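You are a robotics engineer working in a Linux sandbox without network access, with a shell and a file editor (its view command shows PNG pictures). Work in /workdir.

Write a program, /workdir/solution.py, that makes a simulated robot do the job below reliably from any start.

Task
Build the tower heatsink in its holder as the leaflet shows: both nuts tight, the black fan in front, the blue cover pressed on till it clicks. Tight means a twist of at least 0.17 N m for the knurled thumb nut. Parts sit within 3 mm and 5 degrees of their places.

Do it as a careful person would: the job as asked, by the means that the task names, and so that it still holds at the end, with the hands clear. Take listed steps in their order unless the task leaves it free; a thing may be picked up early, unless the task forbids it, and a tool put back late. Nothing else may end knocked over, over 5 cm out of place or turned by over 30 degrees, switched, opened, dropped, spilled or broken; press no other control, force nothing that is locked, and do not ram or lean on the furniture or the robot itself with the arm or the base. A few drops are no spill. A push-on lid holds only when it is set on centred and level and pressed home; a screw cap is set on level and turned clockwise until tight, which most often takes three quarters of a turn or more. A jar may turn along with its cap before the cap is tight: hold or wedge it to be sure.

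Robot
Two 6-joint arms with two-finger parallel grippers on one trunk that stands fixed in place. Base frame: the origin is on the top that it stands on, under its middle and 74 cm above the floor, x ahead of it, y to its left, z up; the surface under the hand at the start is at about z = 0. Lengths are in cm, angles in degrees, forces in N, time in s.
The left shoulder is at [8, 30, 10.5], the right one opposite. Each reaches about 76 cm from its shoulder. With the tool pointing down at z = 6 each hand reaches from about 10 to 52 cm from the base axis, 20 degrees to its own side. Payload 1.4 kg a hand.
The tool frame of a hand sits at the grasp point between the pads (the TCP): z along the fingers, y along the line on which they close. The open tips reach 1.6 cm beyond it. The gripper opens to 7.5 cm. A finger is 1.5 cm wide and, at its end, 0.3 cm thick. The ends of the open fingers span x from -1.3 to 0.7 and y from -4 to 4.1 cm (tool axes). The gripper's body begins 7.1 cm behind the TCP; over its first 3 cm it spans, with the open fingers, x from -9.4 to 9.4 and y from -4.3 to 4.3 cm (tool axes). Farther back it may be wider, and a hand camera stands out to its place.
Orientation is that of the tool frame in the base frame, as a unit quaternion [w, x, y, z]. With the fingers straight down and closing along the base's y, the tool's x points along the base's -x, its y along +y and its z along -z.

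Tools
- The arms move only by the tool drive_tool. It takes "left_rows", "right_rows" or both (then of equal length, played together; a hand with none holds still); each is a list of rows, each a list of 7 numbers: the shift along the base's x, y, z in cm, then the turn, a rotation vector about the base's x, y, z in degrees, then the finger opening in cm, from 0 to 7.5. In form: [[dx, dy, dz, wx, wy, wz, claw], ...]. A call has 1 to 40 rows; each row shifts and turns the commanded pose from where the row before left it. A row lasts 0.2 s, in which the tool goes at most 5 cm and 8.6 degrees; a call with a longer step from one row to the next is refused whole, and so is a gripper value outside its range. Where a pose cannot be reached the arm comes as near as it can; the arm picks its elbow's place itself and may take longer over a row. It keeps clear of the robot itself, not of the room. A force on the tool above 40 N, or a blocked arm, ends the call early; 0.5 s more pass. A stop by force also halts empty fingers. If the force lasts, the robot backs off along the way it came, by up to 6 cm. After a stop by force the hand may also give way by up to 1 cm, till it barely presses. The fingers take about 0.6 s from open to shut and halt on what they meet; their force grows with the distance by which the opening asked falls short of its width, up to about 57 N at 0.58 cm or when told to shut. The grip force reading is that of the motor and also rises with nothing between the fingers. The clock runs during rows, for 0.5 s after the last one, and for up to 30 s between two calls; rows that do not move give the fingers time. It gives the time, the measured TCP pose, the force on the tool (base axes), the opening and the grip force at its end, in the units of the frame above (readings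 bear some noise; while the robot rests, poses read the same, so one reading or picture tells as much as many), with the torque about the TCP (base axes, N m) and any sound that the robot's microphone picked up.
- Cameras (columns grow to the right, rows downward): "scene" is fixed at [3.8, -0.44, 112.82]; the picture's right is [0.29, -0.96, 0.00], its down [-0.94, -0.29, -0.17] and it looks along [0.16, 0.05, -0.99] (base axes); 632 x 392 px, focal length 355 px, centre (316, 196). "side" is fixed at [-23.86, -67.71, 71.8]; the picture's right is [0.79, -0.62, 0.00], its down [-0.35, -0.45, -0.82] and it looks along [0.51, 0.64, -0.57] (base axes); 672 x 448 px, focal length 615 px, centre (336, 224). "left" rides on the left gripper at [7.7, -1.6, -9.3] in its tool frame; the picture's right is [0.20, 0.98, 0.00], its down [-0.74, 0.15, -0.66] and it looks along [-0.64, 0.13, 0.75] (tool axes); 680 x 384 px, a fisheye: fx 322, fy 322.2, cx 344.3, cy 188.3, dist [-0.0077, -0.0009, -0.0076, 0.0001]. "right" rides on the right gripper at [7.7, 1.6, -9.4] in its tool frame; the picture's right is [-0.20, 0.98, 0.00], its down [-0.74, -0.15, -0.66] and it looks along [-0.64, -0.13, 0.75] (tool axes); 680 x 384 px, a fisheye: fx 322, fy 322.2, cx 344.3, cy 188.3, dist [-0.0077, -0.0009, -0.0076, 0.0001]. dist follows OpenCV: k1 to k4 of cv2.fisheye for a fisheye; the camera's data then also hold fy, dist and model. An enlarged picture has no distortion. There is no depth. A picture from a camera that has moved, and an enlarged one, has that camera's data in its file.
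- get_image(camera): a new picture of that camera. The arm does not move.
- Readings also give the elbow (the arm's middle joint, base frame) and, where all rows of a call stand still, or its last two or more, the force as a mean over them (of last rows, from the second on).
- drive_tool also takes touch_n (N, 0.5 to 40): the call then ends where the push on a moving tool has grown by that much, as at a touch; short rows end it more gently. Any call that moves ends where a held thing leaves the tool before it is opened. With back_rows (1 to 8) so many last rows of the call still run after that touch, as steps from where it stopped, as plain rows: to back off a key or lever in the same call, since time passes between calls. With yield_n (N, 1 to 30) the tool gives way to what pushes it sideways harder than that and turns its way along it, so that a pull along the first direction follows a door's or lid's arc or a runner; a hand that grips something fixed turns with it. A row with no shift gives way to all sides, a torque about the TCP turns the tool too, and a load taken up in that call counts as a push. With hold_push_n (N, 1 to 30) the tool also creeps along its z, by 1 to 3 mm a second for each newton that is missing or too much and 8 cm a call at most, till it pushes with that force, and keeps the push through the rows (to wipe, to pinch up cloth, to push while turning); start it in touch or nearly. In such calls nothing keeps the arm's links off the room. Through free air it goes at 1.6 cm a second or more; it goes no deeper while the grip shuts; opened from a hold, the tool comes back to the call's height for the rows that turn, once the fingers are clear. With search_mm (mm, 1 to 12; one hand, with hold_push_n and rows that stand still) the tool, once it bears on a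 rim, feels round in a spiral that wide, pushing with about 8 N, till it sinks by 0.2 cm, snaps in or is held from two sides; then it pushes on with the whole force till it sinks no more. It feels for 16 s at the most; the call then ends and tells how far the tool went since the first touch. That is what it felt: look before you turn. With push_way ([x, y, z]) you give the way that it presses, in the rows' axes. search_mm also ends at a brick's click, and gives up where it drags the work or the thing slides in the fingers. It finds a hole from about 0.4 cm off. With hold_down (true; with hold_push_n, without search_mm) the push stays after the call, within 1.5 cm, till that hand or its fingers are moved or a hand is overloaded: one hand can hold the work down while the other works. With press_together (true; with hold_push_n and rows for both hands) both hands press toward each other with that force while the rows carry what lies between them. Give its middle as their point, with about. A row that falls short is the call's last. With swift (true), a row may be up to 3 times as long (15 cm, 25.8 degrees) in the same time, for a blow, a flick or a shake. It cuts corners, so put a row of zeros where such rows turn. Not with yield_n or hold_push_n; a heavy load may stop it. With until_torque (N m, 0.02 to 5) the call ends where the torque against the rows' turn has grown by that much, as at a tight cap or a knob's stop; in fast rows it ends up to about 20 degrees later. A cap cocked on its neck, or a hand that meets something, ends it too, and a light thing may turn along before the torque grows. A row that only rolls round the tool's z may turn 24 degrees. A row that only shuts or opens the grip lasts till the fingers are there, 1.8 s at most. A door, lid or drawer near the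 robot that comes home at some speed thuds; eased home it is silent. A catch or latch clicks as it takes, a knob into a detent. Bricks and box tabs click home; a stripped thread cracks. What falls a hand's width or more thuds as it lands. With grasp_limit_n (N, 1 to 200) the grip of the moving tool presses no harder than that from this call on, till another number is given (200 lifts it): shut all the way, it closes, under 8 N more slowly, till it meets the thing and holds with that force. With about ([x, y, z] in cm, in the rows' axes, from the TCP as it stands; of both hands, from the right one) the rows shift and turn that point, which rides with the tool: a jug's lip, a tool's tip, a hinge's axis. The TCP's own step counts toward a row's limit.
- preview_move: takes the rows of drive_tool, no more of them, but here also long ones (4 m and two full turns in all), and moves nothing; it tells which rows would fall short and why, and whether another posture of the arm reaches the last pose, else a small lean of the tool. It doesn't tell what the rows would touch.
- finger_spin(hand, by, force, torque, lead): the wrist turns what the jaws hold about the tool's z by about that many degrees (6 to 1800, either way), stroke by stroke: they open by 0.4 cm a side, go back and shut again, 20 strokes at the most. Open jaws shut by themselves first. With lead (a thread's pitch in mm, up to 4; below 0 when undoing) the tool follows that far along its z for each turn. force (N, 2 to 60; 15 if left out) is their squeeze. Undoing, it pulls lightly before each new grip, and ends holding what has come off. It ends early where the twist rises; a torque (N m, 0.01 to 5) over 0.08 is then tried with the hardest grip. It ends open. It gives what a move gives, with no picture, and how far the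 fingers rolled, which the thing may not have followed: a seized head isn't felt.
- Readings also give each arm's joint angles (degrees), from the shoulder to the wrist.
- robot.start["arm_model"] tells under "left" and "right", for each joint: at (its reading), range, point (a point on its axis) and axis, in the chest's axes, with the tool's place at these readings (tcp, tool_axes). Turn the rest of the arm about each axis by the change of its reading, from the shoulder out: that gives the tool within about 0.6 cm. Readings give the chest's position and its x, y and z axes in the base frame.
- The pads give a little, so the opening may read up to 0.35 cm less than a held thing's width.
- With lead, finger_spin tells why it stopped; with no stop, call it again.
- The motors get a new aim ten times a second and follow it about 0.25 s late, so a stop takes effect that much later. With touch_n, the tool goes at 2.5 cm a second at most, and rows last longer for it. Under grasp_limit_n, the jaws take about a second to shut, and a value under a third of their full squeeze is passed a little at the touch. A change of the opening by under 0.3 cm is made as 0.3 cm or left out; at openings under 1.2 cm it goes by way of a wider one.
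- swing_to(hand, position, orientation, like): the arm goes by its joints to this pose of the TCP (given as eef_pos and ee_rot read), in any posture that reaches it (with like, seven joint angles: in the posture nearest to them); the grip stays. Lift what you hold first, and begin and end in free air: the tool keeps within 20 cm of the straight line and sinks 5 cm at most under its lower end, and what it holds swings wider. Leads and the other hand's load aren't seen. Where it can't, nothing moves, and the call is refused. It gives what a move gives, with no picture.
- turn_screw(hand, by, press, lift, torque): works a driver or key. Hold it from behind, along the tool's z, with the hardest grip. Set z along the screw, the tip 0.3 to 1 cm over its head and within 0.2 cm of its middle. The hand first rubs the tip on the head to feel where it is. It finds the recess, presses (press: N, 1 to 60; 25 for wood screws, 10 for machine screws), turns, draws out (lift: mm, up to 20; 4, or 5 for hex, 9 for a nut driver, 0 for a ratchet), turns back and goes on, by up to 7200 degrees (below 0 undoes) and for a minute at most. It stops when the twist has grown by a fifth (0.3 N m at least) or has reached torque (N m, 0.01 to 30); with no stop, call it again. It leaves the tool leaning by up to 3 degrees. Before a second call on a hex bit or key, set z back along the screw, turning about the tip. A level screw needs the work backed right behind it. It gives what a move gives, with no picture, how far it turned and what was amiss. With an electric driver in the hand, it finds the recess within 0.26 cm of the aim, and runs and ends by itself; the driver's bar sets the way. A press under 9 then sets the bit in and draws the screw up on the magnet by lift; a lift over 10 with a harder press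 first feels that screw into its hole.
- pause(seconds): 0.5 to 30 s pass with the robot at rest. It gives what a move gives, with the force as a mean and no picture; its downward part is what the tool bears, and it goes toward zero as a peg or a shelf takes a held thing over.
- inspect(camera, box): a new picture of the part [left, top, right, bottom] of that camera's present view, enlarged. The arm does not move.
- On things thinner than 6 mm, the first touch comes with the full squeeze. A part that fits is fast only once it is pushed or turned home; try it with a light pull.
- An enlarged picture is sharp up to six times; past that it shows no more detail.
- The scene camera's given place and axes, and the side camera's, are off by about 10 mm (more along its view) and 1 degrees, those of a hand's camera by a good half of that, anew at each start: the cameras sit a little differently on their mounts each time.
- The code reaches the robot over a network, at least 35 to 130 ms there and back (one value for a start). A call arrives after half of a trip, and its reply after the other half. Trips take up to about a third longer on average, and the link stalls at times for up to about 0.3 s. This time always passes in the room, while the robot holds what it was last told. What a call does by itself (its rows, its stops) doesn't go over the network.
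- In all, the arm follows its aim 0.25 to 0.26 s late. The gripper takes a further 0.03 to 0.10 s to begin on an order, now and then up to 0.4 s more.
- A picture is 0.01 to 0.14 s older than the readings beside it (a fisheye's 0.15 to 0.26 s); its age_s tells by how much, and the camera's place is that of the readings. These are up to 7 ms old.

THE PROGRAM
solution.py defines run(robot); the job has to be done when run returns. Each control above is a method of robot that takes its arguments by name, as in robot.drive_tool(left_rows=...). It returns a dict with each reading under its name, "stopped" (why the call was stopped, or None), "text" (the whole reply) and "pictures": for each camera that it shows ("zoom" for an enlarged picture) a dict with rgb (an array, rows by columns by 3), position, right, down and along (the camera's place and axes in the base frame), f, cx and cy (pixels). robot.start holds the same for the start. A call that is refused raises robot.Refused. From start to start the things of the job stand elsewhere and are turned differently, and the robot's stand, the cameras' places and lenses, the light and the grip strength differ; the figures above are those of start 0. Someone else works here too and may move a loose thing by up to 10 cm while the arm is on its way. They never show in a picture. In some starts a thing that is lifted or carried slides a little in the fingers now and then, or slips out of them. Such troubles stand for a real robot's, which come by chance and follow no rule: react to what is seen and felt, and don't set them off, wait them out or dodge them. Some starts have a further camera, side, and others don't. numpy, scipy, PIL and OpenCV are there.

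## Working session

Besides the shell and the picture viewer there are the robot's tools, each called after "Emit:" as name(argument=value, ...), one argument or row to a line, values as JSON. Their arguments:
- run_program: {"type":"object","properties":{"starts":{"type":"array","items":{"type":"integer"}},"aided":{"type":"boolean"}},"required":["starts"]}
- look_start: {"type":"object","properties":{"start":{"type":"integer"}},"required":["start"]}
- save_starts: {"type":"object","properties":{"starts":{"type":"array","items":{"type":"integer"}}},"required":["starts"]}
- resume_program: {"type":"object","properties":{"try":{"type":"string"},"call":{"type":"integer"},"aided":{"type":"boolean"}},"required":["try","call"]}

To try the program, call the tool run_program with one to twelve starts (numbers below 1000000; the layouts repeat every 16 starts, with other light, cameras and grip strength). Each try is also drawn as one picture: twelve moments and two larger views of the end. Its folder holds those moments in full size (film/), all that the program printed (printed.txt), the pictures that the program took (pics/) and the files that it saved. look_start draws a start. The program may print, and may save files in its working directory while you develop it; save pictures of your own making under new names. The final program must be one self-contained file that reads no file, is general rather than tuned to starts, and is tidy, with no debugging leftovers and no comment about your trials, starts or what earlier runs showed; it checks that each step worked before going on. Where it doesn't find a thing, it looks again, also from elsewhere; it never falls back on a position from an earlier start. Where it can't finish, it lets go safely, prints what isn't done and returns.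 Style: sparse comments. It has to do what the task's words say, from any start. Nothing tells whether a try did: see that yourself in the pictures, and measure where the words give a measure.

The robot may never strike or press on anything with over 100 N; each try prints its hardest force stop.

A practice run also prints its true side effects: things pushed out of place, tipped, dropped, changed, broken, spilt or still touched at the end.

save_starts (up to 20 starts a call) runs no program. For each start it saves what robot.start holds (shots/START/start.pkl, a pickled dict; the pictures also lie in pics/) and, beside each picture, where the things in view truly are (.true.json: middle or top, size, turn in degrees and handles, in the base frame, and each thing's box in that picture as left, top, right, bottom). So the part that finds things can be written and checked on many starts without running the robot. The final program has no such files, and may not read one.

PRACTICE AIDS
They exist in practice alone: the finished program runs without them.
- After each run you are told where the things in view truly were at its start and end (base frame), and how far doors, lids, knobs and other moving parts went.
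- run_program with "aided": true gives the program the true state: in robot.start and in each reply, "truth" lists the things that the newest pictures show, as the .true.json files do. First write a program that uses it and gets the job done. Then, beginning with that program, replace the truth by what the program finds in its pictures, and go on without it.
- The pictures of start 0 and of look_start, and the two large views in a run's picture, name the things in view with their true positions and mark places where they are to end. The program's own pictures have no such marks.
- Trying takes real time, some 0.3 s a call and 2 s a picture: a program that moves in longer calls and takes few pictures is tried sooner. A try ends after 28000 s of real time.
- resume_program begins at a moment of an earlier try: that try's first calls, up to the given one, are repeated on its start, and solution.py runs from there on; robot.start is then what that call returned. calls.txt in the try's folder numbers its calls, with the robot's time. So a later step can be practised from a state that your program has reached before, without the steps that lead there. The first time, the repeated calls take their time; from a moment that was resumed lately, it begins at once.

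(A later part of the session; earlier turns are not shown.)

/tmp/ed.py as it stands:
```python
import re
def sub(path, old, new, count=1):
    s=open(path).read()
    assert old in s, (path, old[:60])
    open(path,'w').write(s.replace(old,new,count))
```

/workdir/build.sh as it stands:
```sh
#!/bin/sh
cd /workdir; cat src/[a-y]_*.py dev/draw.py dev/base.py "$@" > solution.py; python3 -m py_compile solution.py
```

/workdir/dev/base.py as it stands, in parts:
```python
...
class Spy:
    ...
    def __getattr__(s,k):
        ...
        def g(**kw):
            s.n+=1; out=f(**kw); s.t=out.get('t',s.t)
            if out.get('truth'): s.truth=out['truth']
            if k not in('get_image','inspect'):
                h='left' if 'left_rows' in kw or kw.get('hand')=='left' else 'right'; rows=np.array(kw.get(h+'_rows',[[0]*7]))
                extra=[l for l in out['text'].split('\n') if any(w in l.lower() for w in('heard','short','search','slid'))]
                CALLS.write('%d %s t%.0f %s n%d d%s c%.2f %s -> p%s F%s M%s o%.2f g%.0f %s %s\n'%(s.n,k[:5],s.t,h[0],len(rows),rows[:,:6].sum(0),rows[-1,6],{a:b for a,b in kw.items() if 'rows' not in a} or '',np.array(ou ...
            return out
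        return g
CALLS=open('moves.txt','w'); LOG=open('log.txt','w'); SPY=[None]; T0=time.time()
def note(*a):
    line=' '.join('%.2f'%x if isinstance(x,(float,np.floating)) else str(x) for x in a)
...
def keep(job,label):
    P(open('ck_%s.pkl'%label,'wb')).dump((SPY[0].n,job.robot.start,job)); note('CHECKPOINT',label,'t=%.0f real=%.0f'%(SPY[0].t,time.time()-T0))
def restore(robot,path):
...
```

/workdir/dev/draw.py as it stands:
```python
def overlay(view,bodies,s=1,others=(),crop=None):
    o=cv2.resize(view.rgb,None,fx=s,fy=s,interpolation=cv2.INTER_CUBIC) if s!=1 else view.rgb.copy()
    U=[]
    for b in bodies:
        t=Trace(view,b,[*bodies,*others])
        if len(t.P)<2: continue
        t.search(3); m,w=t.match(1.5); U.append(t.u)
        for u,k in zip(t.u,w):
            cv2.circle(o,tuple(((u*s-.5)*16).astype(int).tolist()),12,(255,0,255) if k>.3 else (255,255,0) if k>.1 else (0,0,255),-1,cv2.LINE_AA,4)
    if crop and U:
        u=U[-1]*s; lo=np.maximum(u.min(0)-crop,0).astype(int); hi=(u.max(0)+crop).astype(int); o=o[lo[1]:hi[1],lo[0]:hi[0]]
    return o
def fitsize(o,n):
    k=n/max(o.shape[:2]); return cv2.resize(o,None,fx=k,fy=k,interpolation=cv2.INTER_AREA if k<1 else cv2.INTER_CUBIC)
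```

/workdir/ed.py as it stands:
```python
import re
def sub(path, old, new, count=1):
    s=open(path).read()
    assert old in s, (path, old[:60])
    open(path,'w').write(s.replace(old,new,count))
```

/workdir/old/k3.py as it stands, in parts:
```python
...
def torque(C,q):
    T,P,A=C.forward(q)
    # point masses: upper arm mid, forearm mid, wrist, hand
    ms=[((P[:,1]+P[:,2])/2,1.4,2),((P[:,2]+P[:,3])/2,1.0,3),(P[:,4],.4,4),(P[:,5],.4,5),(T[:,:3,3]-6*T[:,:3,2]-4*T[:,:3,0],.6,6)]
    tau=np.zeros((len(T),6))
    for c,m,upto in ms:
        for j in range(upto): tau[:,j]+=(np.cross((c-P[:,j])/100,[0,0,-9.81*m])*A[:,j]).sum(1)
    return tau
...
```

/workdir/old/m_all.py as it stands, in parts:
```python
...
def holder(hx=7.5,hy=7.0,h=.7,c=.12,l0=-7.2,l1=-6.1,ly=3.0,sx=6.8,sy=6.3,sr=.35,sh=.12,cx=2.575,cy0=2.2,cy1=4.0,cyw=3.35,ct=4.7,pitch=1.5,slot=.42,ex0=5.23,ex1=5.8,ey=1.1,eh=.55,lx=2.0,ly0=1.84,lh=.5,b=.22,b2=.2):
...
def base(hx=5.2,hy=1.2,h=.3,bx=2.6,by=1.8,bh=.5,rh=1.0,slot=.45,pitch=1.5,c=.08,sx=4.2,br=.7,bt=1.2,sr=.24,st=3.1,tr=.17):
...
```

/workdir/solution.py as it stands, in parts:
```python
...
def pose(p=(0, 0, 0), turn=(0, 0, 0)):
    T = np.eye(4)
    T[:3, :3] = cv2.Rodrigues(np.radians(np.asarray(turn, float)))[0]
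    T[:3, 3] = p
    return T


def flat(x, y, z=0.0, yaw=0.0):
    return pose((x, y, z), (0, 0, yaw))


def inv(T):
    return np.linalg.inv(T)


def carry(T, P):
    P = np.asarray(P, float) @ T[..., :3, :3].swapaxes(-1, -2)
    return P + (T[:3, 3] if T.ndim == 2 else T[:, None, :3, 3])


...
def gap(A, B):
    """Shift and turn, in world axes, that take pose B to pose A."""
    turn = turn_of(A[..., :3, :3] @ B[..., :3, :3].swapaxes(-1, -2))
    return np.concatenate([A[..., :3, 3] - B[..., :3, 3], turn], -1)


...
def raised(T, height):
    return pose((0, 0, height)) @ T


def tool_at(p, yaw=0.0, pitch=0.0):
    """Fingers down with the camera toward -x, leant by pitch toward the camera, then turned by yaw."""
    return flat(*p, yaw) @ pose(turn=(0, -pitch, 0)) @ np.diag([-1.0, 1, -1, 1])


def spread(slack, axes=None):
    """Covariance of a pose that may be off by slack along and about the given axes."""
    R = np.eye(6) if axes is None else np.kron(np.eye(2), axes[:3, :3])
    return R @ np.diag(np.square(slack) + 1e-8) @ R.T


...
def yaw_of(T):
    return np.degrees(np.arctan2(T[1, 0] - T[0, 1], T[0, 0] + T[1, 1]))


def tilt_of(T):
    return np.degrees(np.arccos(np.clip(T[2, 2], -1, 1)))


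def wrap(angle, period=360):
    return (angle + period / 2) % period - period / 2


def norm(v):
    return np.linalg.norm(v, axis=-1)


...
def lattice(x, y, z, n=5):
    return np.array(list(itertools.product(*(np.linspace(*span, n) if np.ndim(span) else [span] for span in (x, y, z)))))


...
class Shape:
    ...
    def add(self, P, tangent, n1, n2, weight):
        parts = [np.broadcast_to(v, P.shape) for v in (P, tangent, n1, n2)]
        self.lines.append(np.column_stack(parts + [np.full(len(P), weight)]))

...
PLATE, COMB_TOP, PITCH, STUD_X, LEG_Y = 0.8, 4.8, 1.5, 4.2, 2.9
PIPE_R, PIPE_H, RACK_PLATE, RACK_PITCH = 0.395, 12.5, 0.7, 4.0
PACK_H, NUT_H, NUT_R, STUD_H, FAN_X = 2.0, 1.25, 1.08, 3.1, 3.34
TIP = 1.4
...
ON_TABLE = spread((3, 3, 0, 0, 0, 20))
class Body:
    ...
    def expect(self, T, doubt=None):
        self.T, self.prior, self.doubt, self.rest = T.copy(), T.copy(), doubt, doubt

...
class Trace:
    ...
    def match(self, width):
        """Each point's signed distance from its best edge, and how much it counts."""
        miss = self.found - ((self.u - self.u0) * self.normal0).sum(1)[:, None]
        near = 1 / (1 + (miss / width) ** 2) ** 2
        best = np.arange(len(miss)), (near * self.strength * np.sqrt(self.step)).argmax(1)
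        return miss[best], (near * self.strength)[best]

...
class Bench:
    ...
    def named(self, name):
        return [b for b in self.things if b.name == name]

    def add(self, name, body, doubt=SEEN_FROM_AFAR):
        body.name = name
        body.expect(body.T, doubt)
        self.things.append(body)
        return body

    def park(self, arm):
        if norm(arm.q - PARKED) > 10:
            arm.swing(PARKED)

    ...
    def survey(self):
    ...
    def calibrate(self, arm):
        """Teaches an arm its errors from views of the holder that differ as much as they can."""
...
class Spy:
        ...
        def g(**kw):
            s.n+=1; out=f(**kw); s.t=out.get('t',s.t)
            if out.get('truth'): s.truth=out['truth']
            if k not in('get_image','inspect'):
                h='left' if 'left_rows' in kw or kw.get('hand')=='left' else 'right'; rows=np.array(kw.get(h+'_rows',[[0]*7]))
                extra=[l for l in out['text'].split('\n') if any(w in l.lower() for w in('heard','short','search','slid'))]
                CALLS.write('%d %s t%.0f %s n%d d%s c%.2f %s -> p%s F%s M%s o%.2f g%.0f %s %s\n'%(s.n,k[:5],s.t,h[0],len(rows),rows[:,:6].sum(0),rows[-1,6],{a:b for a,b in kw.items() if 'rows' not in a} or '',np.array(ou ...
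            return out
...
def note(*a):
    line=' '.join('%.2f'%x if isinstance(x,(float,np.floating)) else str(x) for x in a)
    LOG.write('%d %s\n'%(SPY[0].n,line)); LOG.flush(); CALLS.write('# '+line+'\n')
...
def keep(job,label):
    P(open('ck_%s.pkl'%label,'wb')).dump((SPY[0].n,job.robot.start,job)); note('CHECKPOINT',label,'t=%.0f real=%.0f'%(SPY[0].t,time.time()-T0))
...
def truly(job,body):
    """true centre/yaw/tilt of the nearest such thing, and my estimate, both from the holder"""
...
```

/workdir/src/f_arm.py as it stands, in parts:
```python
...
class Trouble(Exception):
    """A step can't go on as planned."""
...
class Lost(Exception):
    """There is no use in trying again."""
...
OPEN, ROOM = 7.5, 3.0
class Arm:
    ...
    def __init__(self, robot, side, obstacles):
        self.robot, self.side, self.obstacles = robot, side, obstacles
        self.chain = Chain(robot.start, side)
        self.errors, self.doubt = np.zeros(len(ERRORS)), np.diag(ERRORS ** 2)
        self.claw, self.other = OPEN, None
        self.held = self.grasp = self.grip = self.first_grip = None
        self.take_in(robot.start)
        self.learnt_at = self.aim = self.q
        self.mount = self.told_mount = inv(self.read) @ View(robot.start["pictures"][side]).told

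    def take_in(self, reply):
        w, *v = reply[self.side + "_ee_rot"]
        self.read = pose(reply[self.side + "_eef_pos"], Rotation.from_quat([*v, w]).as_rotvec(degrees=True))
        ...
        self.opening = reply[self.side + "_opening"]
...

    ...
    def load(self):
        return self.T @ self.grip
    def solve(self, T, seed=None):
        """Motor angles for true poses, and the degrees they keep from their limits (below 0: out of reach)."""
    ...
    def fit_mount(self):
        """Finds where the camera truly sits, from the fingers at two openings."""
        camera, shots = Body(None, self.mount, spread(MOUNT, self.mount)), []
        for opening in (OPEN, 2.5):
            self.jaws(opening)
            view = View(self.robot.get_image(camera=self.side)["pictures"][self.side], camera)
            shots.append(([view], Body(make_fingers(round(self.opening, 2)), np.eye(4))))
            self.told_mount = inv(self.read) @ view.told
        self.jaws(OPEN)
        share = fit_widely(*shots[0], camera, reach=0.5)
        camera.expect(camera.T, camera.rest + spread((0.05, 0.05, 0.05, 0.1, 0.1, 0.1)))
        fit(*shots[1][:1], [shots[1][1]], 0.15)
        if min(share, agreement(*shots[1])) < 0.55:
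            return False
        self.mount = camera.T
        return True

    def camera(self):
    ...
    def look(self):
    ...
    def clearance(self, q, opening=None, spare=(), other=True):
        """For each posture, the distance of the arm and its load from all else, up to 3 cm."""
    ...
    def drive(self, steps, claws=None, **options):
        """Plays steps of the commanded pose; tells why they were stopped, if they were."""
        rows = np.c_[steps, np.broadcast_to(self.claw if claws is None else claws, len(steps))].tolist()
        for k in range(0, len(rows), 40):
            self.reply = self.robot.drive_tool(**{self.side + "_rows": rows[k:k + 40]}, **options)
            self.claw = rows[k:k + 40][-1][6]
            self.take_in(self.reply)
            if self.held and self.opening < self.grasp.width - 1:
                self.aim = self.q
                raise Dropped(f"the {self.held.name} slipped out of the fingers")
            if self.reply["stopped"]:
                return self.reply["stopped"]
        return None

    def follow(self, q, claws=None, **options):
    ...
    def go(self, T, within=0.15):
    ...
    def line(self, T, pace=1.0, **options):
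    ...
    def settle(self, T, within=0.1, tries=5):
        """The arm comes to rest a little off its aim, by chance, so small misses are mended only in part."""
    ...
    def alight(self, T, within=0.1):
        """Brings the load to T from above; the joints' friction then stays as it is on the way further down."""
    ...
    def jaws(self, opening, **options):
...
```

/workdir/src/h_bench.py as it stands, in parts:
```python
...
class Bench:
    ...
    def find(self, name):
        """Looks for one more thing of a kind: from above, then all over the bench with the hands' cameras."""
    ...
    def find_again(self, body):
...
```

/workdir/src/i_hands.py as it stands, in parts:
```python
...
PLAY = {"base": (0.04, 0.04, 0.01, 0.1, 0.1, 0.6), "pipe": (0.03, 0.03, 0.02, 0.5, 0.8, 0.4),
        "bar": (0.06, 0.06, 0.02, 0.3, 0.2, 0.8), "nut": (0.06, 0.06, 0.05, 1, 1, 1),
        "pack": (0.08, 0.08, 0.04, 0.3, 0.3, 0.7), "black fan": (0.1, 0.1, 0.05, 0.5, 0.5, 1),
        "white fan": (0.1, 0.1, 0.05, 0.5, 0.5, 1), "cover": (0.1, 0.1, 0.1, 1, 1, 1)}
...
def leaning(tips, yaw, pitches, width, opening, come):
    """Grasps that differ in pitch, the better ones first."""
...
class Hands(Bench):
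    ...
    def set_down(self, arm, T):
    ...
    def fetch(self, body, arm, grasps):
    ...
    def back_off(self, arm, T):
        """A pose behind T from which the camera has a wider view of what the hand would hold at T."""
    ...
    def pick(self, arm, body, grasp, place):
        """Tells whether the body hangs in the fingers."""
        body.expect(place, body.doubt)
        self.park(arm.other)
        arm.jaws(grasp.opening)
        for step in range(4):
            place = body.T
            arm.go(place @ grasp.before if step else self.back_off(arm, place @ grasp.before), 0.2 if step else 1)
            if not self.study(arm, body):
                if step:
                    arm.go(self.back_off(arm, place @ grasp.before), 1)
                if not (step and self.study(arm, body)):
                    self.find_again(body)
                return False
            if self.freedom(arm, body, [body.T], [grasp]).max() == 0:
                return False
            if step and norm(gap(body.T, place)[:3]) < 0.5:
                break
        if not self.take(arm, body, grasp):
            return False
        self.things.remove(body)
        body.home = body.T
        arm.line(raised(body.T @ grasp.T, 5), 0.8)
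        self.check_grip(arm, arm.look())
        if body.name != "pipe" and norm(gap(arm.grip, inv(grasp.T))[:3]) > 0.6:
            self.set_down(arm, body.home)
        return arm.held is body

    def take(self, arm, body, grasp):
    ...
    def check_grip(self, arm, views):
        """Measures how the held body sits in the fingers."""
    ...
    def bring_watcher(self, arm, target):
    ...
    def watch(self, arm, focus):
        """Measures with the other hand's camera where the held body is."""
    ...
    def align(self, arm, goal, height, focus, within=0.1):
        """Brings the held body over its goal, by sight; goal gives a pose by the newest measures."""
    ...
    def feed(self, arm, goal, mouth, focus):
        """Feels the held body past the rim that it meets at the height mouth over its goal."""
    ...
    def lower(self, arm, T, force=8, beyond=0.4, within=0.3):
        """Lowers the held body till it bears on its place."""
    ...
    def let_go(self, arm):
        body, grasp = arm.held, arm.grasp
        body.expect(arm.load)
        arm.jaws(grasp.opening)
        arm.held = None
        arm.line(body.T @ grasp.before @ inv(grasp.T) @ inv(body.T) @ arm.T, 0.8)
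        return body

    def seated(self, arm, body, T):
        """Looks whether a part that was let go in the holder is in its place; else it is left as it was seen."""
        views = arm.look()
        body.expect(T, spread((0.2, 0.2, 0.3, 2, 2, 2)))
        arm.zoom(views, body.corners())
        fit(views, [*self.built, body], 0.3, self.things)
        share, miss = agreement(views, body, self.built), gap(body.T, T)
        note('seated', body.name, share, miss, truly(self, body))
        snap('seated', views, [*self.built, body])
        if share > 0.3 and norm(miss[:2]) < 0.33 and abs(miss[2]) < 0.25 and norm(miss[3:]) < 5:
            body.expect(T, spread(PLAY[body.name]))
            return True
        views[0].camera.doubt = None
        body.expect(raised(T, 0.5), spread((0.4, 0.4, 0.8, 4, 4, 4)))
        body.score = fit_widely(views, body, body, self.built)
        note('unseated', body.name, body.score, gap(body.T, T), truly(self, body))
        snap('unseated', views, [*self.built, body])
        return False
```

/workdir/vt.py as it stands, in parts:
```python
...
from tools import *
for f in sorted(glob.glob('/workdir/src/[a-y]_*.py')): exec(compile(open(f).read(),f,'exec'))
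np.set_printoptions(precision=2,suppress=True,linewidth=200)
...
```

```bash
cd /workdir; cat > src/j_steps.py <<'EOF'

# ---------------------------------------------------------------- the steps of the leaflet

BAR_Z, NUT_Z, THREAD_START, STUD_TOP, PIPE_TOP, LEAD = 2.2, 3.0, 3.45, PLATE + STUD_H, PLATE + 0.5 + PIPE_H, 0.08
PACKS_TOP, COVER_H, TIGHT = COMB_TOP + 4 * PACK_H, 1.4, 0.27
PIPE_PLACES = (PITCH, 0, -PITCH)
BUILDING = {
    "base": leaning((0, 0, 0.5), 90, (20, 25), 5.2, 5.9, 3.4 * Z),
    "pipe": leaning((0.6, 0, 5), 0, (45, 40, 50), 2 * (LEG_Y + PIPE_R), OPEN, -3 * X),
    "bar": leaning((3.9, 0, 0.2), 0, (0, -3), 2.8, 4.6, 2.6 * Z),
    "pack": leaning((0, -0.8, 0.9), 90, (25, 30, 20), 5.2, 7, 2.2 * Z),
    "black fan": leaning((-0.6, 0.7, 5.6), 90, (45, 50, 40), 2.51, 4.4, 3.5 * Z),
    "white fan": leaning((-0.6, -0.7, 5.6), -90, (50, 45, 55), 2.51, 4.4, 3.5 * Z),
    "cover": leaning((0, 0.4, 0.35), 90, (30, 35, 25), 4.8, 6.6, 2.2 * Z),
}


class Job(Hands):
    def place(self, x, z, yaw=0.0):
        return self.holder.T @ flat(x, 0, z, yaw)

    def region(self, x, y, z):
        return carry(self.holder.T, lattice(x, y, z, 2))

    def over(self, name, x, z, yaw=0.0):
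        """A place that is reckoned from where a built part was last seen."""
        T = [b for b in self.built[1:] if b.name == name][-1].T
        return flat(*T[:2, 3], 0, yaw_of(T)) @ flat(x, 0, z, yaw)

    def on_pipes(self, z):
        """The middle of the pipes' tips, at a height."""
        tips = np.array([carry(b.T, (0, 0, PIPE_H)) - x * self.holder.T[:3, 0]
                         for b, x in zip([b for b in self.built[1:] if b.name == "pipe"], PIPE_PLACES)])
        return flat(*(tips.min(0) + tips.max(0))[:2] / 2, z, yaw_of(self.holder.T))

    def next_one(self, name):
        if not self.named(name):
            return self.add(name, self.find(name))
        if name == "pipe":
            return min(self.named(name), key=lambda b: b.T[0, 3])
        return min(self.named(name), key=lambda b: norm(b.T[:2, 3] - self.holder.T[:2, 3]))

    def install(self, name, arm, insert, seat, grasps=None):
        """Fetches a part and has insert bring it to its seat, as often as it takes."""
        body, grasps, reason = self.next_one(name), grasps or BUILDING[name], "it doesn't sit in its place"
        for _ in range(8):
            try:
                for hand in self.arms:
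                    if hand.held and (hand is not arm or hand.grasp not in grasps):
                        self.set_down(hand, body.home)
                if body in self.things:
                    self.fetch(body, arm, grasps)
                    keep(self, 'held%d' % len(self.built))
                if arm.held:
                    insert(arm, seat)
                    self.let_go(arm)
                if self.confirm(arm, body, seat):
                    body.expect(seat, spread(PLAY[name]))
                    self.built.append(body)
                    return
            except Trouble as trouble:
                note('TROUBLE', trouble)
                reason = trouble
                if isinstance(trouble, Dropped):
                    self.after_slip(body, seat)
        raise Lost(reason)

    def after_slip(self, body, seat):
        (arm,) = [a for a in self.arms if a.held]
        T = self.let_go(arm).T
        note('slipped at', T[:3, 3])
        if not self.in_line(T, seat, 4):
            T = body.home if self.in_line(T, body.home) else flat(*T[:2, 3], 0, yaw_of(T))
            self.add(body.name, body).expect(T, ON_TABLE)

    def confirm(self, arm, body, seat):
        """Tells whether a part that was let go is in its seat; if not, it is taken or looked for again."""
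        if "fan" in body.name and self.seated(arm.other, body, seat):
            return True
        for again in (False, True):
            if again:
                arm.go(self.back_off(arm, seat @ arm.grasp.before), 1)
            if self.seated(arm, body, seat):
                return True
        unseen = body.score < 0.35
        if unseen:
            body.expect(seat)
        if body.name == "nut":
            body.expect(flat(*body.T[:3, 3], yaw_of(self.holder.T) + np.mean(arm.grasp.span)))
        arm.go(body.T @ arm.grasp.before)
        if not self.take(arm, body, arm.grasp):
            self.find_again(self.add(body.name, body))
        elif unseen and body.name != "nut":
            self.lower(arm, seat)
            self.let_go(arm)
            return True
        return False

    @staticmethod
    def in_line(A, B, within=2):
        return norm(A[:2, 3] - B[:2, 3]) < within

    def hover(self, arm, T):
        if self.in_line(arm.load, T) and arm.load[2, 3] < T[2, 3] + 1:
            arm.line(T @ inv(arm.grip), 0.4)
        else:
            arm.go(T @ inv(arm.grip), 0.3)

    def put(self, arm, goal, mouth, focus):
        self.hover(arm, raised(goal(), mouth + 1.1))
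        self.feed(arm, goal, mouth, focus)

    def set_base(self, arm, T):
        focus = self.region((-6, 6), (-3, 3), (1, 4))
        self.hover(arm, raised(T, 5.2))
        self.align(arm, lambda: T, 5.2, focus, 0.2)
        self.feed(arm, lambda: T, 0.57, focus)
        self.lower(arm, T)

    def set_pipe(self, arm, T):
        self.put(arm, lambda: T, COMB_TOP - PLATE - 0.8, self.region((-2, 2), (-4, 4), (2, 9)))
        self.lower(arm, T)

    def set_bar(self, arm, T):
        if not self.in_line(arm.load, T) or arm.load[2, 3] > PIPE_TOP:
            leaning_in = T @ pose((3.9, 0, 0), (0, -17, 0)) @ pose((-3.9, 0, 0))
            self.hover(arm, raised(leaning_in, 15.3))
            self.align(arm, lambda: leaning_in, 15.3, self.region((-5.5, 5.5), (-3, 3), (12, 15)), 0.2)
        arm.line(raised(T, 4) @ inv(arm.grip), touch_n=12)
        self.feed(arm, lambda: self.over("base", 0, BAR_Z), STUD_TOP - BAR_Z, self.region((-5.5, 5.5), (-2, 2), (2, 5)))
        self.lower(arm, T)

    def stroke_span(self, arm, stud, grasp):
        """The longest span of yaws through which the hand can turn a nut on a stud."""
        yaws, free = np.arange(-60, 190, 2.0), True
        for z in (0, 1.2):
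            q, room = arm.solve([stud @ flat(0, 0, z, yaw) @ grasp.T for yaw in yaws])
            spare = [b for b in self.built[1:] if b.name in ("base", "bar")]
            free &= (room > 2) & (arm.clearance(q, 3.0, spare, other=False) > 0.25)
        runs = np.flatnonzero(np.diff(np.r_[0, free, 0])).reshape(-1, 2) - [0, 1]
        return max(yaws[runs], key=np.ptp, default=np.zeros(2))

    def install_nut(self, x, pitches):
        grasps, stud = leaning((0, 0, 0.3), 0, pitches, 2 * NUT_R, 3.8, 2.2 * Z), self.place(x, NUT_Z)
        for grasp in grasps:
            grasp.span = self.stroke_span(self.right, stud, grasp)
        note('spans', *[g.span for g in grasps])
        widest = max(np.ptp(g.span) for g in grasps)
        if widest < 16:
            raise Lost("the hand has no room to turn the nut")
        self.install("nut", self.right, self.set_nut, stud, [g for g in grasps if np.ptp(g.span) > 0.8 * widest])

    def set_nut(self, arm, T):
        x, (low, high) = (inv(self.holder.T) @ T)[0, 3], arm.grasp.span
        turned, rows, idle = 0, int((high - low) / 7.5) + 1, [0.05]

        def start():
            return self.over("bar", x, THREAD_START, high - 4)

        def stroke(yaws):
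            z = max(THREAD_START - LEAD * turned / 360, NUT_Z)
            return arm.solve([self.over("bar", x, z, yaw) @ inv(arm.grip) for yaw in yaws], arm.q)[0]

        def yaw_now():
            return wrap(yaw_of(inv(self.holder.T) @ arm.load) - high) + high

        def new_grip():
            arm.grip = inv(arm.grasp.T) if tilt_of(arm.grasp.T @ arm.grip) > 6 or turned == 0 else arm.grip
            back = stroke(np.linspace(yaw_now(), high, rows + 1)[1:])
            return np.vstack([arm.aim, back, back[-1], back[-1]]), [3.0] * (rows + 2) + [0.0]

        if not self.in_line(arm.load, T, 0.6) or arm.load[2, 3] > THREAD_START + 0.15:
            self.put(arm, start, STUD_TOP - THREAD_START, self.region((x - 1.5, x + 1.5), (-1.5, 1.5), (3, 5.5)))
            arm.line(raised(start(), -0.1) @ inv(arm.grip), 0.15)
        stopped = arm.follow(stroke(np.linspace(yaw_now(), low, 2 * rows + 1)[1:]), until_torque=TIGHT + 0.03)
        while turned < 3600:
            q, claws = new_grip()
            if stopped:
                arm.follow(q, claws)
                for yaw in np.arange(high - 3, low - 1, -3):
                    arm.follow(stroke([yaw]))
                    note('tighten', turned, yaw, yaw_now(), arm.torque, np.median(idle), arm.opening)
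                    if arm.torque[2] > np.median(idle) + TIGHT:
                        return
                stopped = arm.torque[2] > np.median(idle) + 0.1
            else:
                q = np.vstack([q, stroke(np.linspace(high, low, rows + 1)[1:])])
                stopped = arm.follow(q, claws + [0.0] * rows, until_torque=TIGHT + 0.03)
                idle += [] if stopped else [arm.torque[2]]
                note('stroke', turned, yaw_now(), arm.torque, arm.force, arm.opening, truly(self, arm.held)[:40])
            turned += high - low
        self.let_go(arm)
        raise Lost("the nut doesn't get tight")

    def set_pack(self, arm, T):
        focus = self.region((-3, 3), (-4.2, 4.2), (11, 16.5))
        self.put(arm, lambda: self.on_pipes(T[2, 3]), PIPE_TOP - T[2, 3], focus)
        self.lower(arm, T)

    def set_fan(self, arm, T):
        side = np.sign((inv(self.holder.T) @ T)[0, 3])
        focus = self.region((side, side * 5.2), (-4.5, 4.5), (11, 21))

        def at(out, y, z, tilt=0.0):
            T = self.over("pack", 0, PACKS_TOP) @ pose((side * (FAN_X + out), y, z), (-tilt, 0, 0))
            return T @ flat(0, 0, 0, 90 + 90 * side)

        self.hover(arm, at(0, 0, 1.8))
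        self.check_grip(arm, arm.look())
        self.bring_watcher(arm, self.place(side * 2, 15)[:3, 3])
        # One rail dips beside the packs and is drawn against them, so that the other one clears them.
        for out in (0.12, 0.18, 0.06, 0.12, 0.25, 0.0):
            arm.line(at(out, 0.25, 1.1, 4) @ inv(arm.grip), 0.4)
            self.watch(arm, focus)
            arm.alight(at(out, 0.25, 0.6, 4))
            for way in ((out, 0.25, -0.08, 4), (out - 0.05, -0.45, -0.15, 4), (out - 0.05, -0.45, -0.75, 3)):
                arm.line(at(*way) @ inv(arm.grip), 0.15)
                note('hook', gap(arm.load, at(0, 0, 0)), arm.force, arm.torque)
            if arm.load[2, 3] < PACKS_TOP - 0.5:
                break
        else:
            raise Trouble(f"the {arm.held.name} doesn't go into its grooves")
        arm.line(at(0, -0.05, -1.5) @ inv(arm.grip), 0.2)
        self.lower(arm, at(0, -0.05, -5.3), beyond=0)
        note('fan in', self.watch(arm, self.region((side, side * 5.2), (-4.5, 4.5), (7, 16))), gap(arm.load, T), truly(self, arm.held))

    def set_cover(self, arm, T):
        focus = self.region((-3, 3), (-4.2, 4.2), (11, 16))
        self.put(arm, lambda: self.on_pipes(PACKS_TOP), PIPE_TOP - PACKS_TOP, focus)
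        arm.line(self.on_pipes(T[2, 3]) @ inv(arm.grip), 0.15)

    def press_cover(self):
        arm = self.right
        T = self.on_pipes(PACKS_TOP) @ tool_at((0, 0, COVER_H), 90, 10) @ pose((0, 0, -TIP))
        arm.go(raised(T, 3), 0.5)
        arm.jaws(0)
        for _ in range(3):
            arm.settle(raised(T, 0.7))
            for depth in np.arange(-0.3, 4, 0.3):
                if arm.line(raised(T, -depth), 0.15) or arm.snapped:
                    break
                note('press', depth, gap(arm.T, T), arm.force)
            arm.line(raised(T, 3), 0.5)
            if arm.snapped:
                return
        raise Lost("the cover doesn't click")

    def prepare(self):
        self.survey()
        note([(b.name, b.T[:2, 3], round(yaw_of(b.T))) for b in self.things + self.built])
        for arm in self.arms:
            self.park(arm.other)
            self.calibrate(arm)

    def steps(self):
        left, right = self.arms
        yield "finding the parts", self.prepare
        yield "the base", lambda: self.install("base", right, self.set_base, self.place(0, PLATE))
        for x in PIPE_PLACES:
            yield "the pipes", lambda x=x: self.install("pipe", left, self.set_pipe, self.place(x, PLATE + 0.5))
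        yield "the clamp bar", lambda: self.install("bar", right, self.set_bar, self.place(0, BAR_Z))
        yield "the front nut", lambda: self.install_nut(-STUD_X, (-30, -25, -20))
        yield "the back nut", lambda: self.install_nut(STUD_X, (0, -3, -6))
        for z in np.arange(COMB_TOP, PACKS_TOP - 1, PACK_H):
            yield "the fin packs", lambda z=z: self.install("pack", right, self.set_pack, self.place(0, z))
        yield "the white fan", lambda: self.install("white fan", right, self.set_fan, self.place(FAN_X, COMB_TOP, 180))
        yield "the black fan", lambda: self.install("black fan", right, self.set_fan, self.place(-FAN_X, COMB_TOP))
        yield "the cover", lambda: self.install("cover", right, self.set_cover, self.place(0, PACKS_TOP + 0.15))
        yield "pressing the cover on", self.press_cover

    def clear_away(self, arm):
        """Frees a hand and takes it away from the work."""
        if arm.held and not self.in_line(arm.load, self.holder.T, 6):
            self.set_down(arm, arm.held.home)
        elif arm.held:
            arm.line(raised(arm.T, -arm.load[2, 3]), 0.3, touch_n=6)
            self.let_go(arm)
        self.park(arm)

    def build(self):
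        steps = list(self.steps())
        for k, (_, step) in enumerate(steps):
            if k < getattr(self, 'first', 0): continue  # dev
            try:
                step()
            except (Lost, Trouble, self.robot.Refused) as reason:
                print(f"Stopped: {reason}. Not done:", ", ".join(dict.fromkeys(name for name, _ in steps[k:])))
                note('GAVE UP', reason)
                break
            self.first = k + 1  # dev
            keep(self, 'step%02d' % k)
        else:
            print("The heatsink is built.")
        for arm in self.arms[::-1]:
            try:
                self.clear_away(arm)
            except (Trouble, self.robot.Refused) as reason:
                print(f"The {arm.side} hand isn't clear: {reason}")


def run(robot):
    SPY[0] = robot = Spy(robot)  # dev
    Job(robot).build()
EOF
python3 - <<'EOF'
exec(open('/workdir/ed.py').read())
sub('src/f_arm.py','''        self.claw, self.other = OPEN, None
''','''        self.claw, self.other, self.snapped = OPEN, None, False
''')
sub('src/f_arm.py','''            self.reply = self.robot.drive_tool(**{self.side + "_rows": rows[k:k + 40]}, **options)
            self.claw = rows[k:k + 40][-1][6]
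            self.take_in(self.reply)
''','''            reply = self.robot.drive_tool(**{self.side + "_rows": rows[k:k + 40]}, **options)
            self.claw = rows[k:k + 40][-1][6]
            self.snapped |= "snap" in str(reply.get("heard"))
            self.take_in(reply)
''')
sub('src/f_arm.py','''            if self.reply["stopped"]:
                return self.reply["stopped"]
''','''            if reply["stopped"]:
                return reply["stopped"]
''')
sub('src/i_hands.py','''        arm.jaws(grasp.opening)
        arm.held = None
        arm.line(body.T @ grasp.before @ inv''','''        arm.held = None
        arm.jaws(grasp.opening)
        arm.line(body.T @ grasp.before @ inv''')
sub('src/j_steps.py','''        focus = self.region((-3, 3), (-4.2, 4.2), (11, 16))
''','''        focus, arm.snapped = self.region((-3, 3), (-4.2, 4.2), (11, 16)), False
''')
sub('src/i_hands.py','''            body.expect(T, spread(PLAY[body.name]))
            return True
''','''            return True
''')
EOF
cat > dev/t.py <<'EOF'
EOF
cat > final.py <<'EOF'
import re,glob,py_compile
out=[]
for f in sorted(glob.glob('/workdir/src/[a-y]_*.py')):
    for l in open(f).read().splitlines():
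        if re.match(r'\s*(note|snap|keep)\(',l) or l.endswith('# dev'): continue
        out.append(l)
s='\n'.join(out)+'\n'
s=re.sub(r'\n+(# -{20,})',r'\n\n\n\1',s)
open('/workdir/solution.py','w').write(s); py_compile.compile('/workdir/solution.py',doraise=True)
print(len(out),'lines; longest',max(map(len,out)))
for i,l in enumerate(s.splitlines()):
    if len(l)>120: print(i+1,len(l))
EOF
python3 final.py; python3 -m pyflakes solution.py 2>&1 | head; ./build.sh dev/t.py; grep -n "heard" runs/03[0-5]*/moves.txt | cut -c1-50,120-330 | head -8
```

```text
1867 lines; longest 121
102 121
867 121
1215 121
1233 121
python3.13: No module named pyflakes
runs/035_start3/moves.txt:73:# press 0.60 [-0.08 - ['stopped', 'text', 't', 'heard', 'truth', 'pictures'] 855
```

```bash
cd /workdir; python3 - <<'EOF'
exec(open('/workdir/ed.py').read())
sub('src/j_steps.py','''            arm.grip = inv(arm.grasp.T) if tilt_of(arm.grasp.T @ arm.grip) > 6 or turned == 0 else arm.grip
''','')
sub('src/j_steps.py','''        while turned < 3600:
''','''        arm.grip = arm.first_grip = inv(arm.grasp.T)
        while turned < 3600:
''')
sub('dev/base.py',"""extra=[l for l in out['text'].split('\\n') if any(w in l.lower() for w in('heard','short','search','slid'))]""","""extra=[l for l in out['text'].split('\\n') if any(w in l.lower() for w in('short','search','slid'))]
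                if out.get('heard'): LOG.write('%d HEARD %s\\n'%(s.n,out['heard'])); extra.append(out['heard'])
                if out.get('stopped') and not kw.get('touch_n') and not kw.get('until_torque'): LOG.write('%d STOP %s\\n'%(s.n,out['stopped'][:150]))""")
sub('dev/base.py',"""t=%.0f real=%.0f'%(SPY[0].t,time.time()-T0))""","""t=%.0f real=%.0f cpu=%.0f rss=%d'%(SPY[0].t,time.time()-T0,time.process_time(),__import__('resource').getrusage(0).ru_maxrss/1e3))""")
EOF
./build.sh dev/t.py; sed -n 72p runs/035_start3/moves.txt | cut -c100-400; df -h /workdir | tail -1; du -sh runs; free -m
```

```text
04 14.33] M[-0.04  0.02  0.01] o0.00 g41  
/dev/vda        252G  3.0G   79G   4% /
1.5G	runs
               total        used        free      shared  buff/cache   available
Mem:            3984         296        3759          13         106        3688
Swap:              0           0           0
```

Emit:
run_program(
  starts=[0,1,2,4,5,6],
  aided=true,
)

```text
start 0: the program ran to its end; ended at 796 s after 534 calls; force stops 0; side effects: none; picture: runs/037_start0/film.png
truly, at the start (base frame, cm): copper base block middle [20.2, 19.7, 1.6], turned 83.0 degrees; looped heat pipe middle [35.6, 23.5, 7.0], turned -90.0 degrees; looped heat pipe middle [39.4, 23.5, 7.0], turned -90.0 degrees; looped heat pipe middle [43.4, 23.5, 7.0], turned -90.0 degrees; clamp bar middle [57.2, 28.4, 0.9], turned -167.0 degrees; fin pack middle [25.2, -30.9, 1.0], turned 106.0 degrees; fin pack middle [8.5, -11.4, 1.0], turned 6.0 degrees; fin pack middle [53.1, -31.6, 1.0], turned -105.0 degrees; fin pack middle [21.5, -17.6, 1.0], turned -111.0 degrees; slide-on fan middle [37.9, -19.7, 4.2], turned 29.0 degrees; slide-on fan middle [38.3, -33.8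, 4.2], turned -71.0 degrees; knurled thumb nut middle [14.6, 1.5, 0.7], turned 15.0 degrees; knurled thumb nut middle [24.0, 6.4, 0.7], turned -154.0 degrees; top cover middle [38.4, 11.3, 0.7], turned -107.0 degrees; carton middle [43.0, 48.5, 4.5], turned 0.0 degrees; carton middle [43.0, -54.5, 4.5], turned 0.0 degrees
truly, at the end (base frame, cm): copper base block middle [32.0, -5.5, 2.4], turned 90.0 degrees; looped heat pipe middle [33.4, -5.5, 7.6], turned -90.0 degrees; looped heat pipe middle [29.5, -3.6, 1.9], turned -86.0 degrees; looped heat pipe middle [30.3, -4.6, 8.7], turned -90.0 degrees; clamp bar middle [57.2, 28.4, 0.9], turned -167.0 degrees; fin pack middle [25.2, -30.9, 1.0], turned 106.0 degrees; fin pack middle [8.5, -11.4, 1.0], turned 6.0 degrees; fin pack middle [53.1, -31.6, 1.0], turned -105.0 degrees; fin pack middle [21.5, -17.6, 1.0], turned -111.0 degrees; slide-on fan middle [37.9, -19.7, 4.2], turned 29.0 degrees; slide-on fan middle [38.3, -33.8, 4.2], turned -71.0 degrees; knurled thumb nut middle [14.6, 1.5, 0.7], turned 15.0 degrees; knurled thumb nut middle [24.0, 6.4, 0.7], turned -154.0 degrees; top cover middle [38.4, 11.3, 0.7], turned -107.0 degrees; carton middle [43.0, -54.5, 4.5], turned 0.0 degrees; carton middle [43.0, 48.5, 4.5], turned 0.0 degrees
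Stopped: the pipe sticks on its way down. Not done: the pipes, the clamp bar, the front nut, the back nut, the fin packs, the white fan, the black fan, the cover, pressing the cover on

start 1: the program ran to its end; ended at 95 s after 43 calls; force stops 0; side effects: none; picture: runs/037_start1/film.png
truly, at the start (base frame, cm): copper base block middle [63.6, 23.6, 1.6], turned 107.0 degrees; looped heat pipe middle [40.6, 18.5, 7.0], turned -90.0 degrees; looped heat pipe middle [44.4, 18.5, 7.0], turned -90.0 degrees; looped heat pipe middle [48.4, 18.5, 7.0], turned -90.0 degrees; clamp bar middle [18.1, 24.9, 0.9], turned -64.0 degrees; fin pack middle [21.7, -39.8, 1.0], turned 157.0 degrees; fin pack middle [18.3, -12.4, 1.0], turned -103.0 degrees; fin pack middle [36.0, -27.8, 1.0], turned 15.0 degrees; fin pack middle [35.6, -38.9, 1.0], turned -93.0 degrees; slide-on fan middle [46.7, -20.6, 4.2], turned 85.0 degrees; slide-on fan middle [52.4, -40.2, 4.2], turned 27.0 degrees; knurled thumb nut middle [24.2, 5.3, 0.7], turned -26.0 degrees; knurled thumb nut middle [22.8, -1.6, 0.7], turned -96.0 degrees; top cover middle [45.5, 6.0, 0.7], turned -72.0 degrees; carton middle [48.0, 43.5, 4.5], turned 0.0 degrees; tower heatsink leaflet middle [60.6, -9.4, 13.3], turned -91.0 degrees
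truly, at the end (base frame, cm): copper base block middle [63.6, 23.6, 1.6], turned 107.0 degrees; looped heat pipe middle [40.6, 18.5, 7.0], turned -90.0 degrees; looped heat pipe middle [44.4, 18.5, 7.0], turned -90.0 degrees; looped heat pipe middle [48.4, 18.5, 7.0], turned -90.0 degrees; clamp bar middle [18.1, 24.9, 0.9], turned -64.0 degrees; fin pack middle [21.7, -39.8, 1.0], turned 157.0 degrees; fin pack middle [18.3, -12.4, 1.0], turned -103.0 degrees; fin pack middle [36.0, -27.8, 1.0], turned 15.0 degrees; fin pack middle [35.6, -38.9, 1.0], turned -93.0 degrees; slide-on fan middle [46.7, -20.6, 4.2], turned 85.0 degrees; slide-on fan middle [52.4, -40.2, 4.2], turned 27.0 degrees; knurled thumb nut middle [24.2, 5.3, 0.7], turned -26.0 degrees; knurled thumb nut middle [22.8, -1.6, 0.7], turned -96.0 degrees; top cover middle [45.5, 6.0, 0.7], turned -72.0 degrees; carton middle [48.0, -59.5, 4.5], turned 0.0 degrees
Stopped: no hand can take the base. Not done: the base, the pipes, the clamp bar, the front nut, the back nut, the fin packs, the white fan, the black fan, the cover, pressing the cover on

start 2: the program ran to its end; ended at 332 s after 183 calls; force stops 0; side effects: none; picture: runs/037_start2/film.png
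truly, at the start (base frame, cm): copper base block middle [25.8, 27.1, 1.6], turned 16.0 degrees; looped heat pipe middle [35.6, 23.5, 7.0], turned -90.0 degrees; looped heat pipe middle [39.4, 23.5, 7.0], turned -90.0 degrees; looped heat pipe middle [43.4, 23.5, 7.0], turned -90.0 degrees; clamp bar middle [49.4, 33.8, 0.9], turned 85.0 degrees; fin pack middle [17.7, -40.2, 1.0], turned -158.0 degrees; fin pack middle [9.2, 0.9, 1.0], turned 80.0 degrees; fin pack middle [41.0, -26.6, 1.0], turned 94.0 degrees; fin pack middle [9.8, -15.2, 1.0], turned 89.0 degrees; slide-on fan middle [30.0, -25.1, 4.2], turned 26.0 degrees; slide-on fan middle [33.2, -35.7, 4.2], turned -74.0 degrees; knurled thumb nut middle [15.4, 9.2, 0.7], turned -71.0 degrees; knurled thumb nut middle [19.0, -0.8, 0.7], turned -61.0 degrees; top cover middle [38.4, 8.2, 0.7], turned -92.0 degrees; carton middle [43.0, 48.5, 4.5], turned 0.0 degrees; carton middle [43.0, -54.5, 4.5], turned 0.0 degrees
truly, at the end (base frame, cm): copper base block middle [32.0, -5.5, 2.4], turned 90.0 degrees; looped heat pipe middle [33.4, -5.9, 7.7], turned -90.0 degrees; looped heat pipe middle [29.4, -5.9, 5.2], turned -70.0 degrees; looped heat pipe middle [43.4, 23.5, 7.0], turned -90.0 degrees; clamp bar middle [49.4, 33.8, 0.9], turned 85.0 degrees; fin pack middle [17.7, -40.2, 1.0], turned -158.0 degrees; fin pack middle [9.2, 0.9, 1.0], turned 80.0 degrees; fin pack middle [41.0, -26.6, 1.0], turned 94.0 degrees; fin pack middle [9.8, -15.2, 1.0], turned 89.0 degrees; slide-on fan middle [30.0, -25.1, 4.2], turned 26.0 degrees; slide-on fan middle [33.2, -35.7, 4.2], turned -74.0 degrees; knurled thumb nut middle [15.4, 9.2, 0.7], turned -71.0 degrees; knurled thumb nut middle [19.0, -0.8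, 0.7], turned -61.0 degrees; top cover middle [38.4, 8.2, 0.7], turned -92.0 degrees; carton middle [43.0, -54.5, 4.5], turned 0.0 degrees; carton middle [43.0, 48.5, 4.5], turned 0.0 degrees
Stopped: the pipe is nowhere to be seen. Not done: the pipes, the clamp bar, the front nut, the back nut, the fin packs, the white fan, the black fan, the cover, pressing the cover on

start 4: the program ran to its end; ended at 771 s after 538 calls; force stops 0; side effects: none; picture: runs/037_start4/film.png
truly, at the start (base frame, cm): copper base block middle [10.8, -5.9, 1.6], turned 22.0 degrees; looped heat pipe middle [40.6, 18.5, 7.0], turned -90.0 degrees; looped heat pipe middle [44.4, 18.5, 7.0], turned -90.0 degrees; looped heat pipe middle [48.4, 18.5, 7.0], turned -90.0 degrees; clamp bar middle [30.4, 15.5, 0.9], turned 66.0 degrees; fin pack middle [21.8, -10.2, 1.0], turned 40.0 degrees; fin pack middle [25.6, -24.5, 1.0], turned -152.0 degrees; fin pack middle [41.7, -44.2, 1.0], turned 30.0 degrees; fin pack middle [60.5, -41.9, 1.0], turned 159.0 degrees; slide-on fan middle [44.2, -26.0, 4.2], turned -62.0 degrees; slide-on fan middle [35.3, -26.9, 4.2], turned -95.0 degrees; knurled thumb nut middle [30.8, 1.3, 0.7], turned -63.0 degrees; knurled thumb nut middle [25.0, 3.2, 0.7], turned 169.0 degrees; top cover middle [43.5, 6.6, 0.7], turned -63.0 degrees; carton middle [48.0, 43.5, 4.5], turned 0.0 degrees; carton middle [48.0, -59.5, 4.5], turned 0.0 degrees
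truly, at the end (base frame, cm): copper base block middle [37.0, -10.5, 2.4], turned 90.0 degrees; looped heat pipe middle [38.4, -10.5, 7.6], turned -90.0 degrees; looped heat pipe middle [35.3, -7.0, 1.8], turned -112.0 degrees; looped heat pipe middle [35.6, -10.8, 8.9], turned -90.0 degrees; clamp bar middle [30.4, 15.5, 0.9], turned 66.0 degrees; fin pack middle [21.8, -10.2, 1.0], turned 40.0 degrees; fin pack middle [25.6, -24.5, 1.0], turned -152.0 degrees; fin pack middle [41.7, -44.2, 1.0], turned 30.0 degrees; fin pack middle [60.5, -41.9, 1.0], turned 159.0 degrees; slide-on fan middle [44.2, -26.0, 4.2], turned -62.0 degrees; slide-on fan middle [35.3, -26.9, 4.2], turned -95.0 degrees; knurled thumb nut middle [30.8, 1.3, 0.7], turned -63.0 degrees; knurled thumb nut middle [25.0, 3.2, 0.7], turned 169.0 degrees; top cover middle [43.5, 6.6, 0.7], turned -63.0 degrees; carton middle [48.0, 43.5, 4.5], turned 0.0 degrees; carton middle [48.0, -59.5, 4.5], turned 0.0 degrees
Stopped: the pipe sticks on its way down. Not done: the pipes, the clamp bar, the front nut, the back nut, the fin packs, the white fan, the black fan, the cover, pressing the cover on

start 5: the program ran to its end; ended at 1372 s after 495 calls; force stops 0; side effects: none; picture: runs/037_start5/film.png
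truly, at the start (base frame, cm): copper base block middle [28.4, 21.2, 1.6], turned 15.0 degrees; looped heat pipe middle [40.6, 18.5, 7.0], turned -90.0 degrees; looped heat pipe middle [44.4, 18.5, 7.0], turned -90.0 degrees; looped heat pipe middle [48.4, 18.5, 7.0], turned -90.0 degrees; clamp bar middle [16.1, 10.1, 0.9], turned 136.0 degrees; fin pack middle [33.0, -32.5, 1.0], turned 0.0 degrees; fin pack middle [20.6, -37.5, 1.0], turned 14.0 degrees; fin pack middle [62.2, -35.4, 1.0], turned -54.0 degrees; fin pack middle [35.9, -42.5, 1.0], turned 137.0 degrees; slide-on fan middle [46.7, -15.3, 4.2], turned 67.0 degrees; slide-on fan middle [47.1, -36.1, 4.2], turned -93.0 degrees; knurled thumb nut middle [24.4, 3.7, 0.7], turned -83.0 degrees; knurled thumb nut middle [29.3, 5.9, 0.7], turned -110.0 degrees; top cover middle [40.1, 5.9, 0.7], turned 33.0 degrees; carton middle [48.0, 43.5, 4.5], turned 0.0 degrees; carton middle [48.0, -59.5, 4.5], turned 0.0 degrees
truly, at the end (base frame, cm): copper base block middle [37.0, -10.5, 2.4], turned 89.0 degrees; looped heat pipe middle [38.5, -10.5, 7.6], turned -90.0 degrees; looped heat pipe middle [37.0, -10.5, 7.6], turned -90.0 degrees; looped heat pipe middle [35.5, -10.5, 7.6], turned -90.0 degrees; clamp bar middle [37.0, -10.5, 3.1], turned -92.0 degrees; fin pack middle [33.0, -32.5, 1.0], turned 0.0 degrees; fin pack middle [20.6, -37.5, 1.0], turned 14.0 degrees; fin pack middle [62.2, -35.4, 1.0], turned -54.0 degrees; fin pack middle [35.9, -42.5, 1.0], turned 137.0 degrees; slide-on fan middle [46.6, -15.4, 4.2], turned 59.0 degrees; slide-on fan middle [47.1, -36.1, 4.2], turned -93.0 degrees; knurled thumb nut middle [41.2, -10.6, 3.7], turned 93.0 degrees; knurled thumb nut middle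 [32.8, -10.4, 3.7], turned 68.0 degrees; top cover middle [40.1, 5.9, 0.7], turned 33.0 degrees
Stopped: the nut doesn't get tight. Not done: the back nut, the fin packs, the white fan, the black fan, the cover, pressing the cover on

start 6: the program ran to its end; ended at 281 s after 163 calls; force stops 0; side effects: none; picture: runs/037_start6/film.png
truly, at the start (base frame, cm): copper base block middle [24.9, -4.5, 1.6], turned -156.0 degrees; looped heat pipe middle [40.6, 18.5, 7.0], turned -90.0 degrees; looped heat pipe middle [44.4, 18.5, 7.0], turned -90.0 degrees; looped heat pipe middle [48.4, 18.5, 7.0], turned -90.0 degrees; clamp bar middle [26.7, 15.5, 0.9], turned -97.0 degrees; fin pack middle [20.5, -32.8, 1.0], turned -55.0 degrees; fin pack middle [23.7, -46.7, 1.0], turned -26.0 degrees; fin pack middle [18.7, -16.4, 1.0], turned -144.0 degrees; fin pack middle [39.2, -41.4, 1.0], turned 161.0 degrees; slide-on fan middle [45.5, -24.5, 4.2], turned -117.0 degrees; slide-on fan middle [53.4, -37.2, 4.2], turned 88.0 degrees; knurled thumb nut middle [23.9, 4.3, 0.7], turned -84.0 degrees; knurled thumb nut middle [36.3, 7.2, 0.7], turned -71.0 degrees; top cover middle [47.9, -1.2, 0.7], turned -81.0 degrees; carton middle [48.0, 43.5, 4.5], turned 0.0 degrees; tower heatsink leaflet middle [63.0, -8.1, 13.3], turned -90.0 degrees
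truly, at the end (base frame, cm): copper base block middle [37.0, -10.5, 2.4], turned -90.0 degrees; looped heat pipe middle [38.4, -10.5, 7.6], turned -90.0 degrees; looped heat pipe middle [37.0, -10.5, 7.6], turned -90.0 degrees; looped heat pipe middle [35.5, -10.5, 7.6], turned -90.0 degrees; clamp bar middle [26.7, 15.5, 0.9], turned -97.0 degrees; fin pack middle [20.5, -32.8, 1.0], turned -55.0 degrees; fin pack middle [23.7, -46.7, 1.0], turned -26.0 degrees; fin pack middle [18.7, -16.4, 1.0], turned -144.0 degrees; fin pack middle [39.2, -41.4, 1.0], turned 161.0 degrees; slide-on fan middle [45.5, -24.5, 4.2], turned -117.0 degrees; slide-on fan middle [53.4, -37.2, 4.2], turned 88.0 degrees; knurled thumb nut middle [23.9, 4.3, 0.7], turned -84.0 degrees; knurled thumb nut middle [36.3, 7.2, 0.7], turned -71.0 degrees; top cover middle [47.9, -1.2, 0.7], turned -81.0 degrees; tower heatsink leaflet middle [63.0, -8.1, 13.3], turned -90.0 degrees; carton middle [48.0, -59.5, 4.5], turned 0.0 degrees
Stopped: the left arm finds no free way. Not done: the clamp bar, the front nut, the back nut, the fin packs, the white fan, the black fan, the cover, pressing the cover on
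The left hand isn't clear: the left arm finds no free way
```

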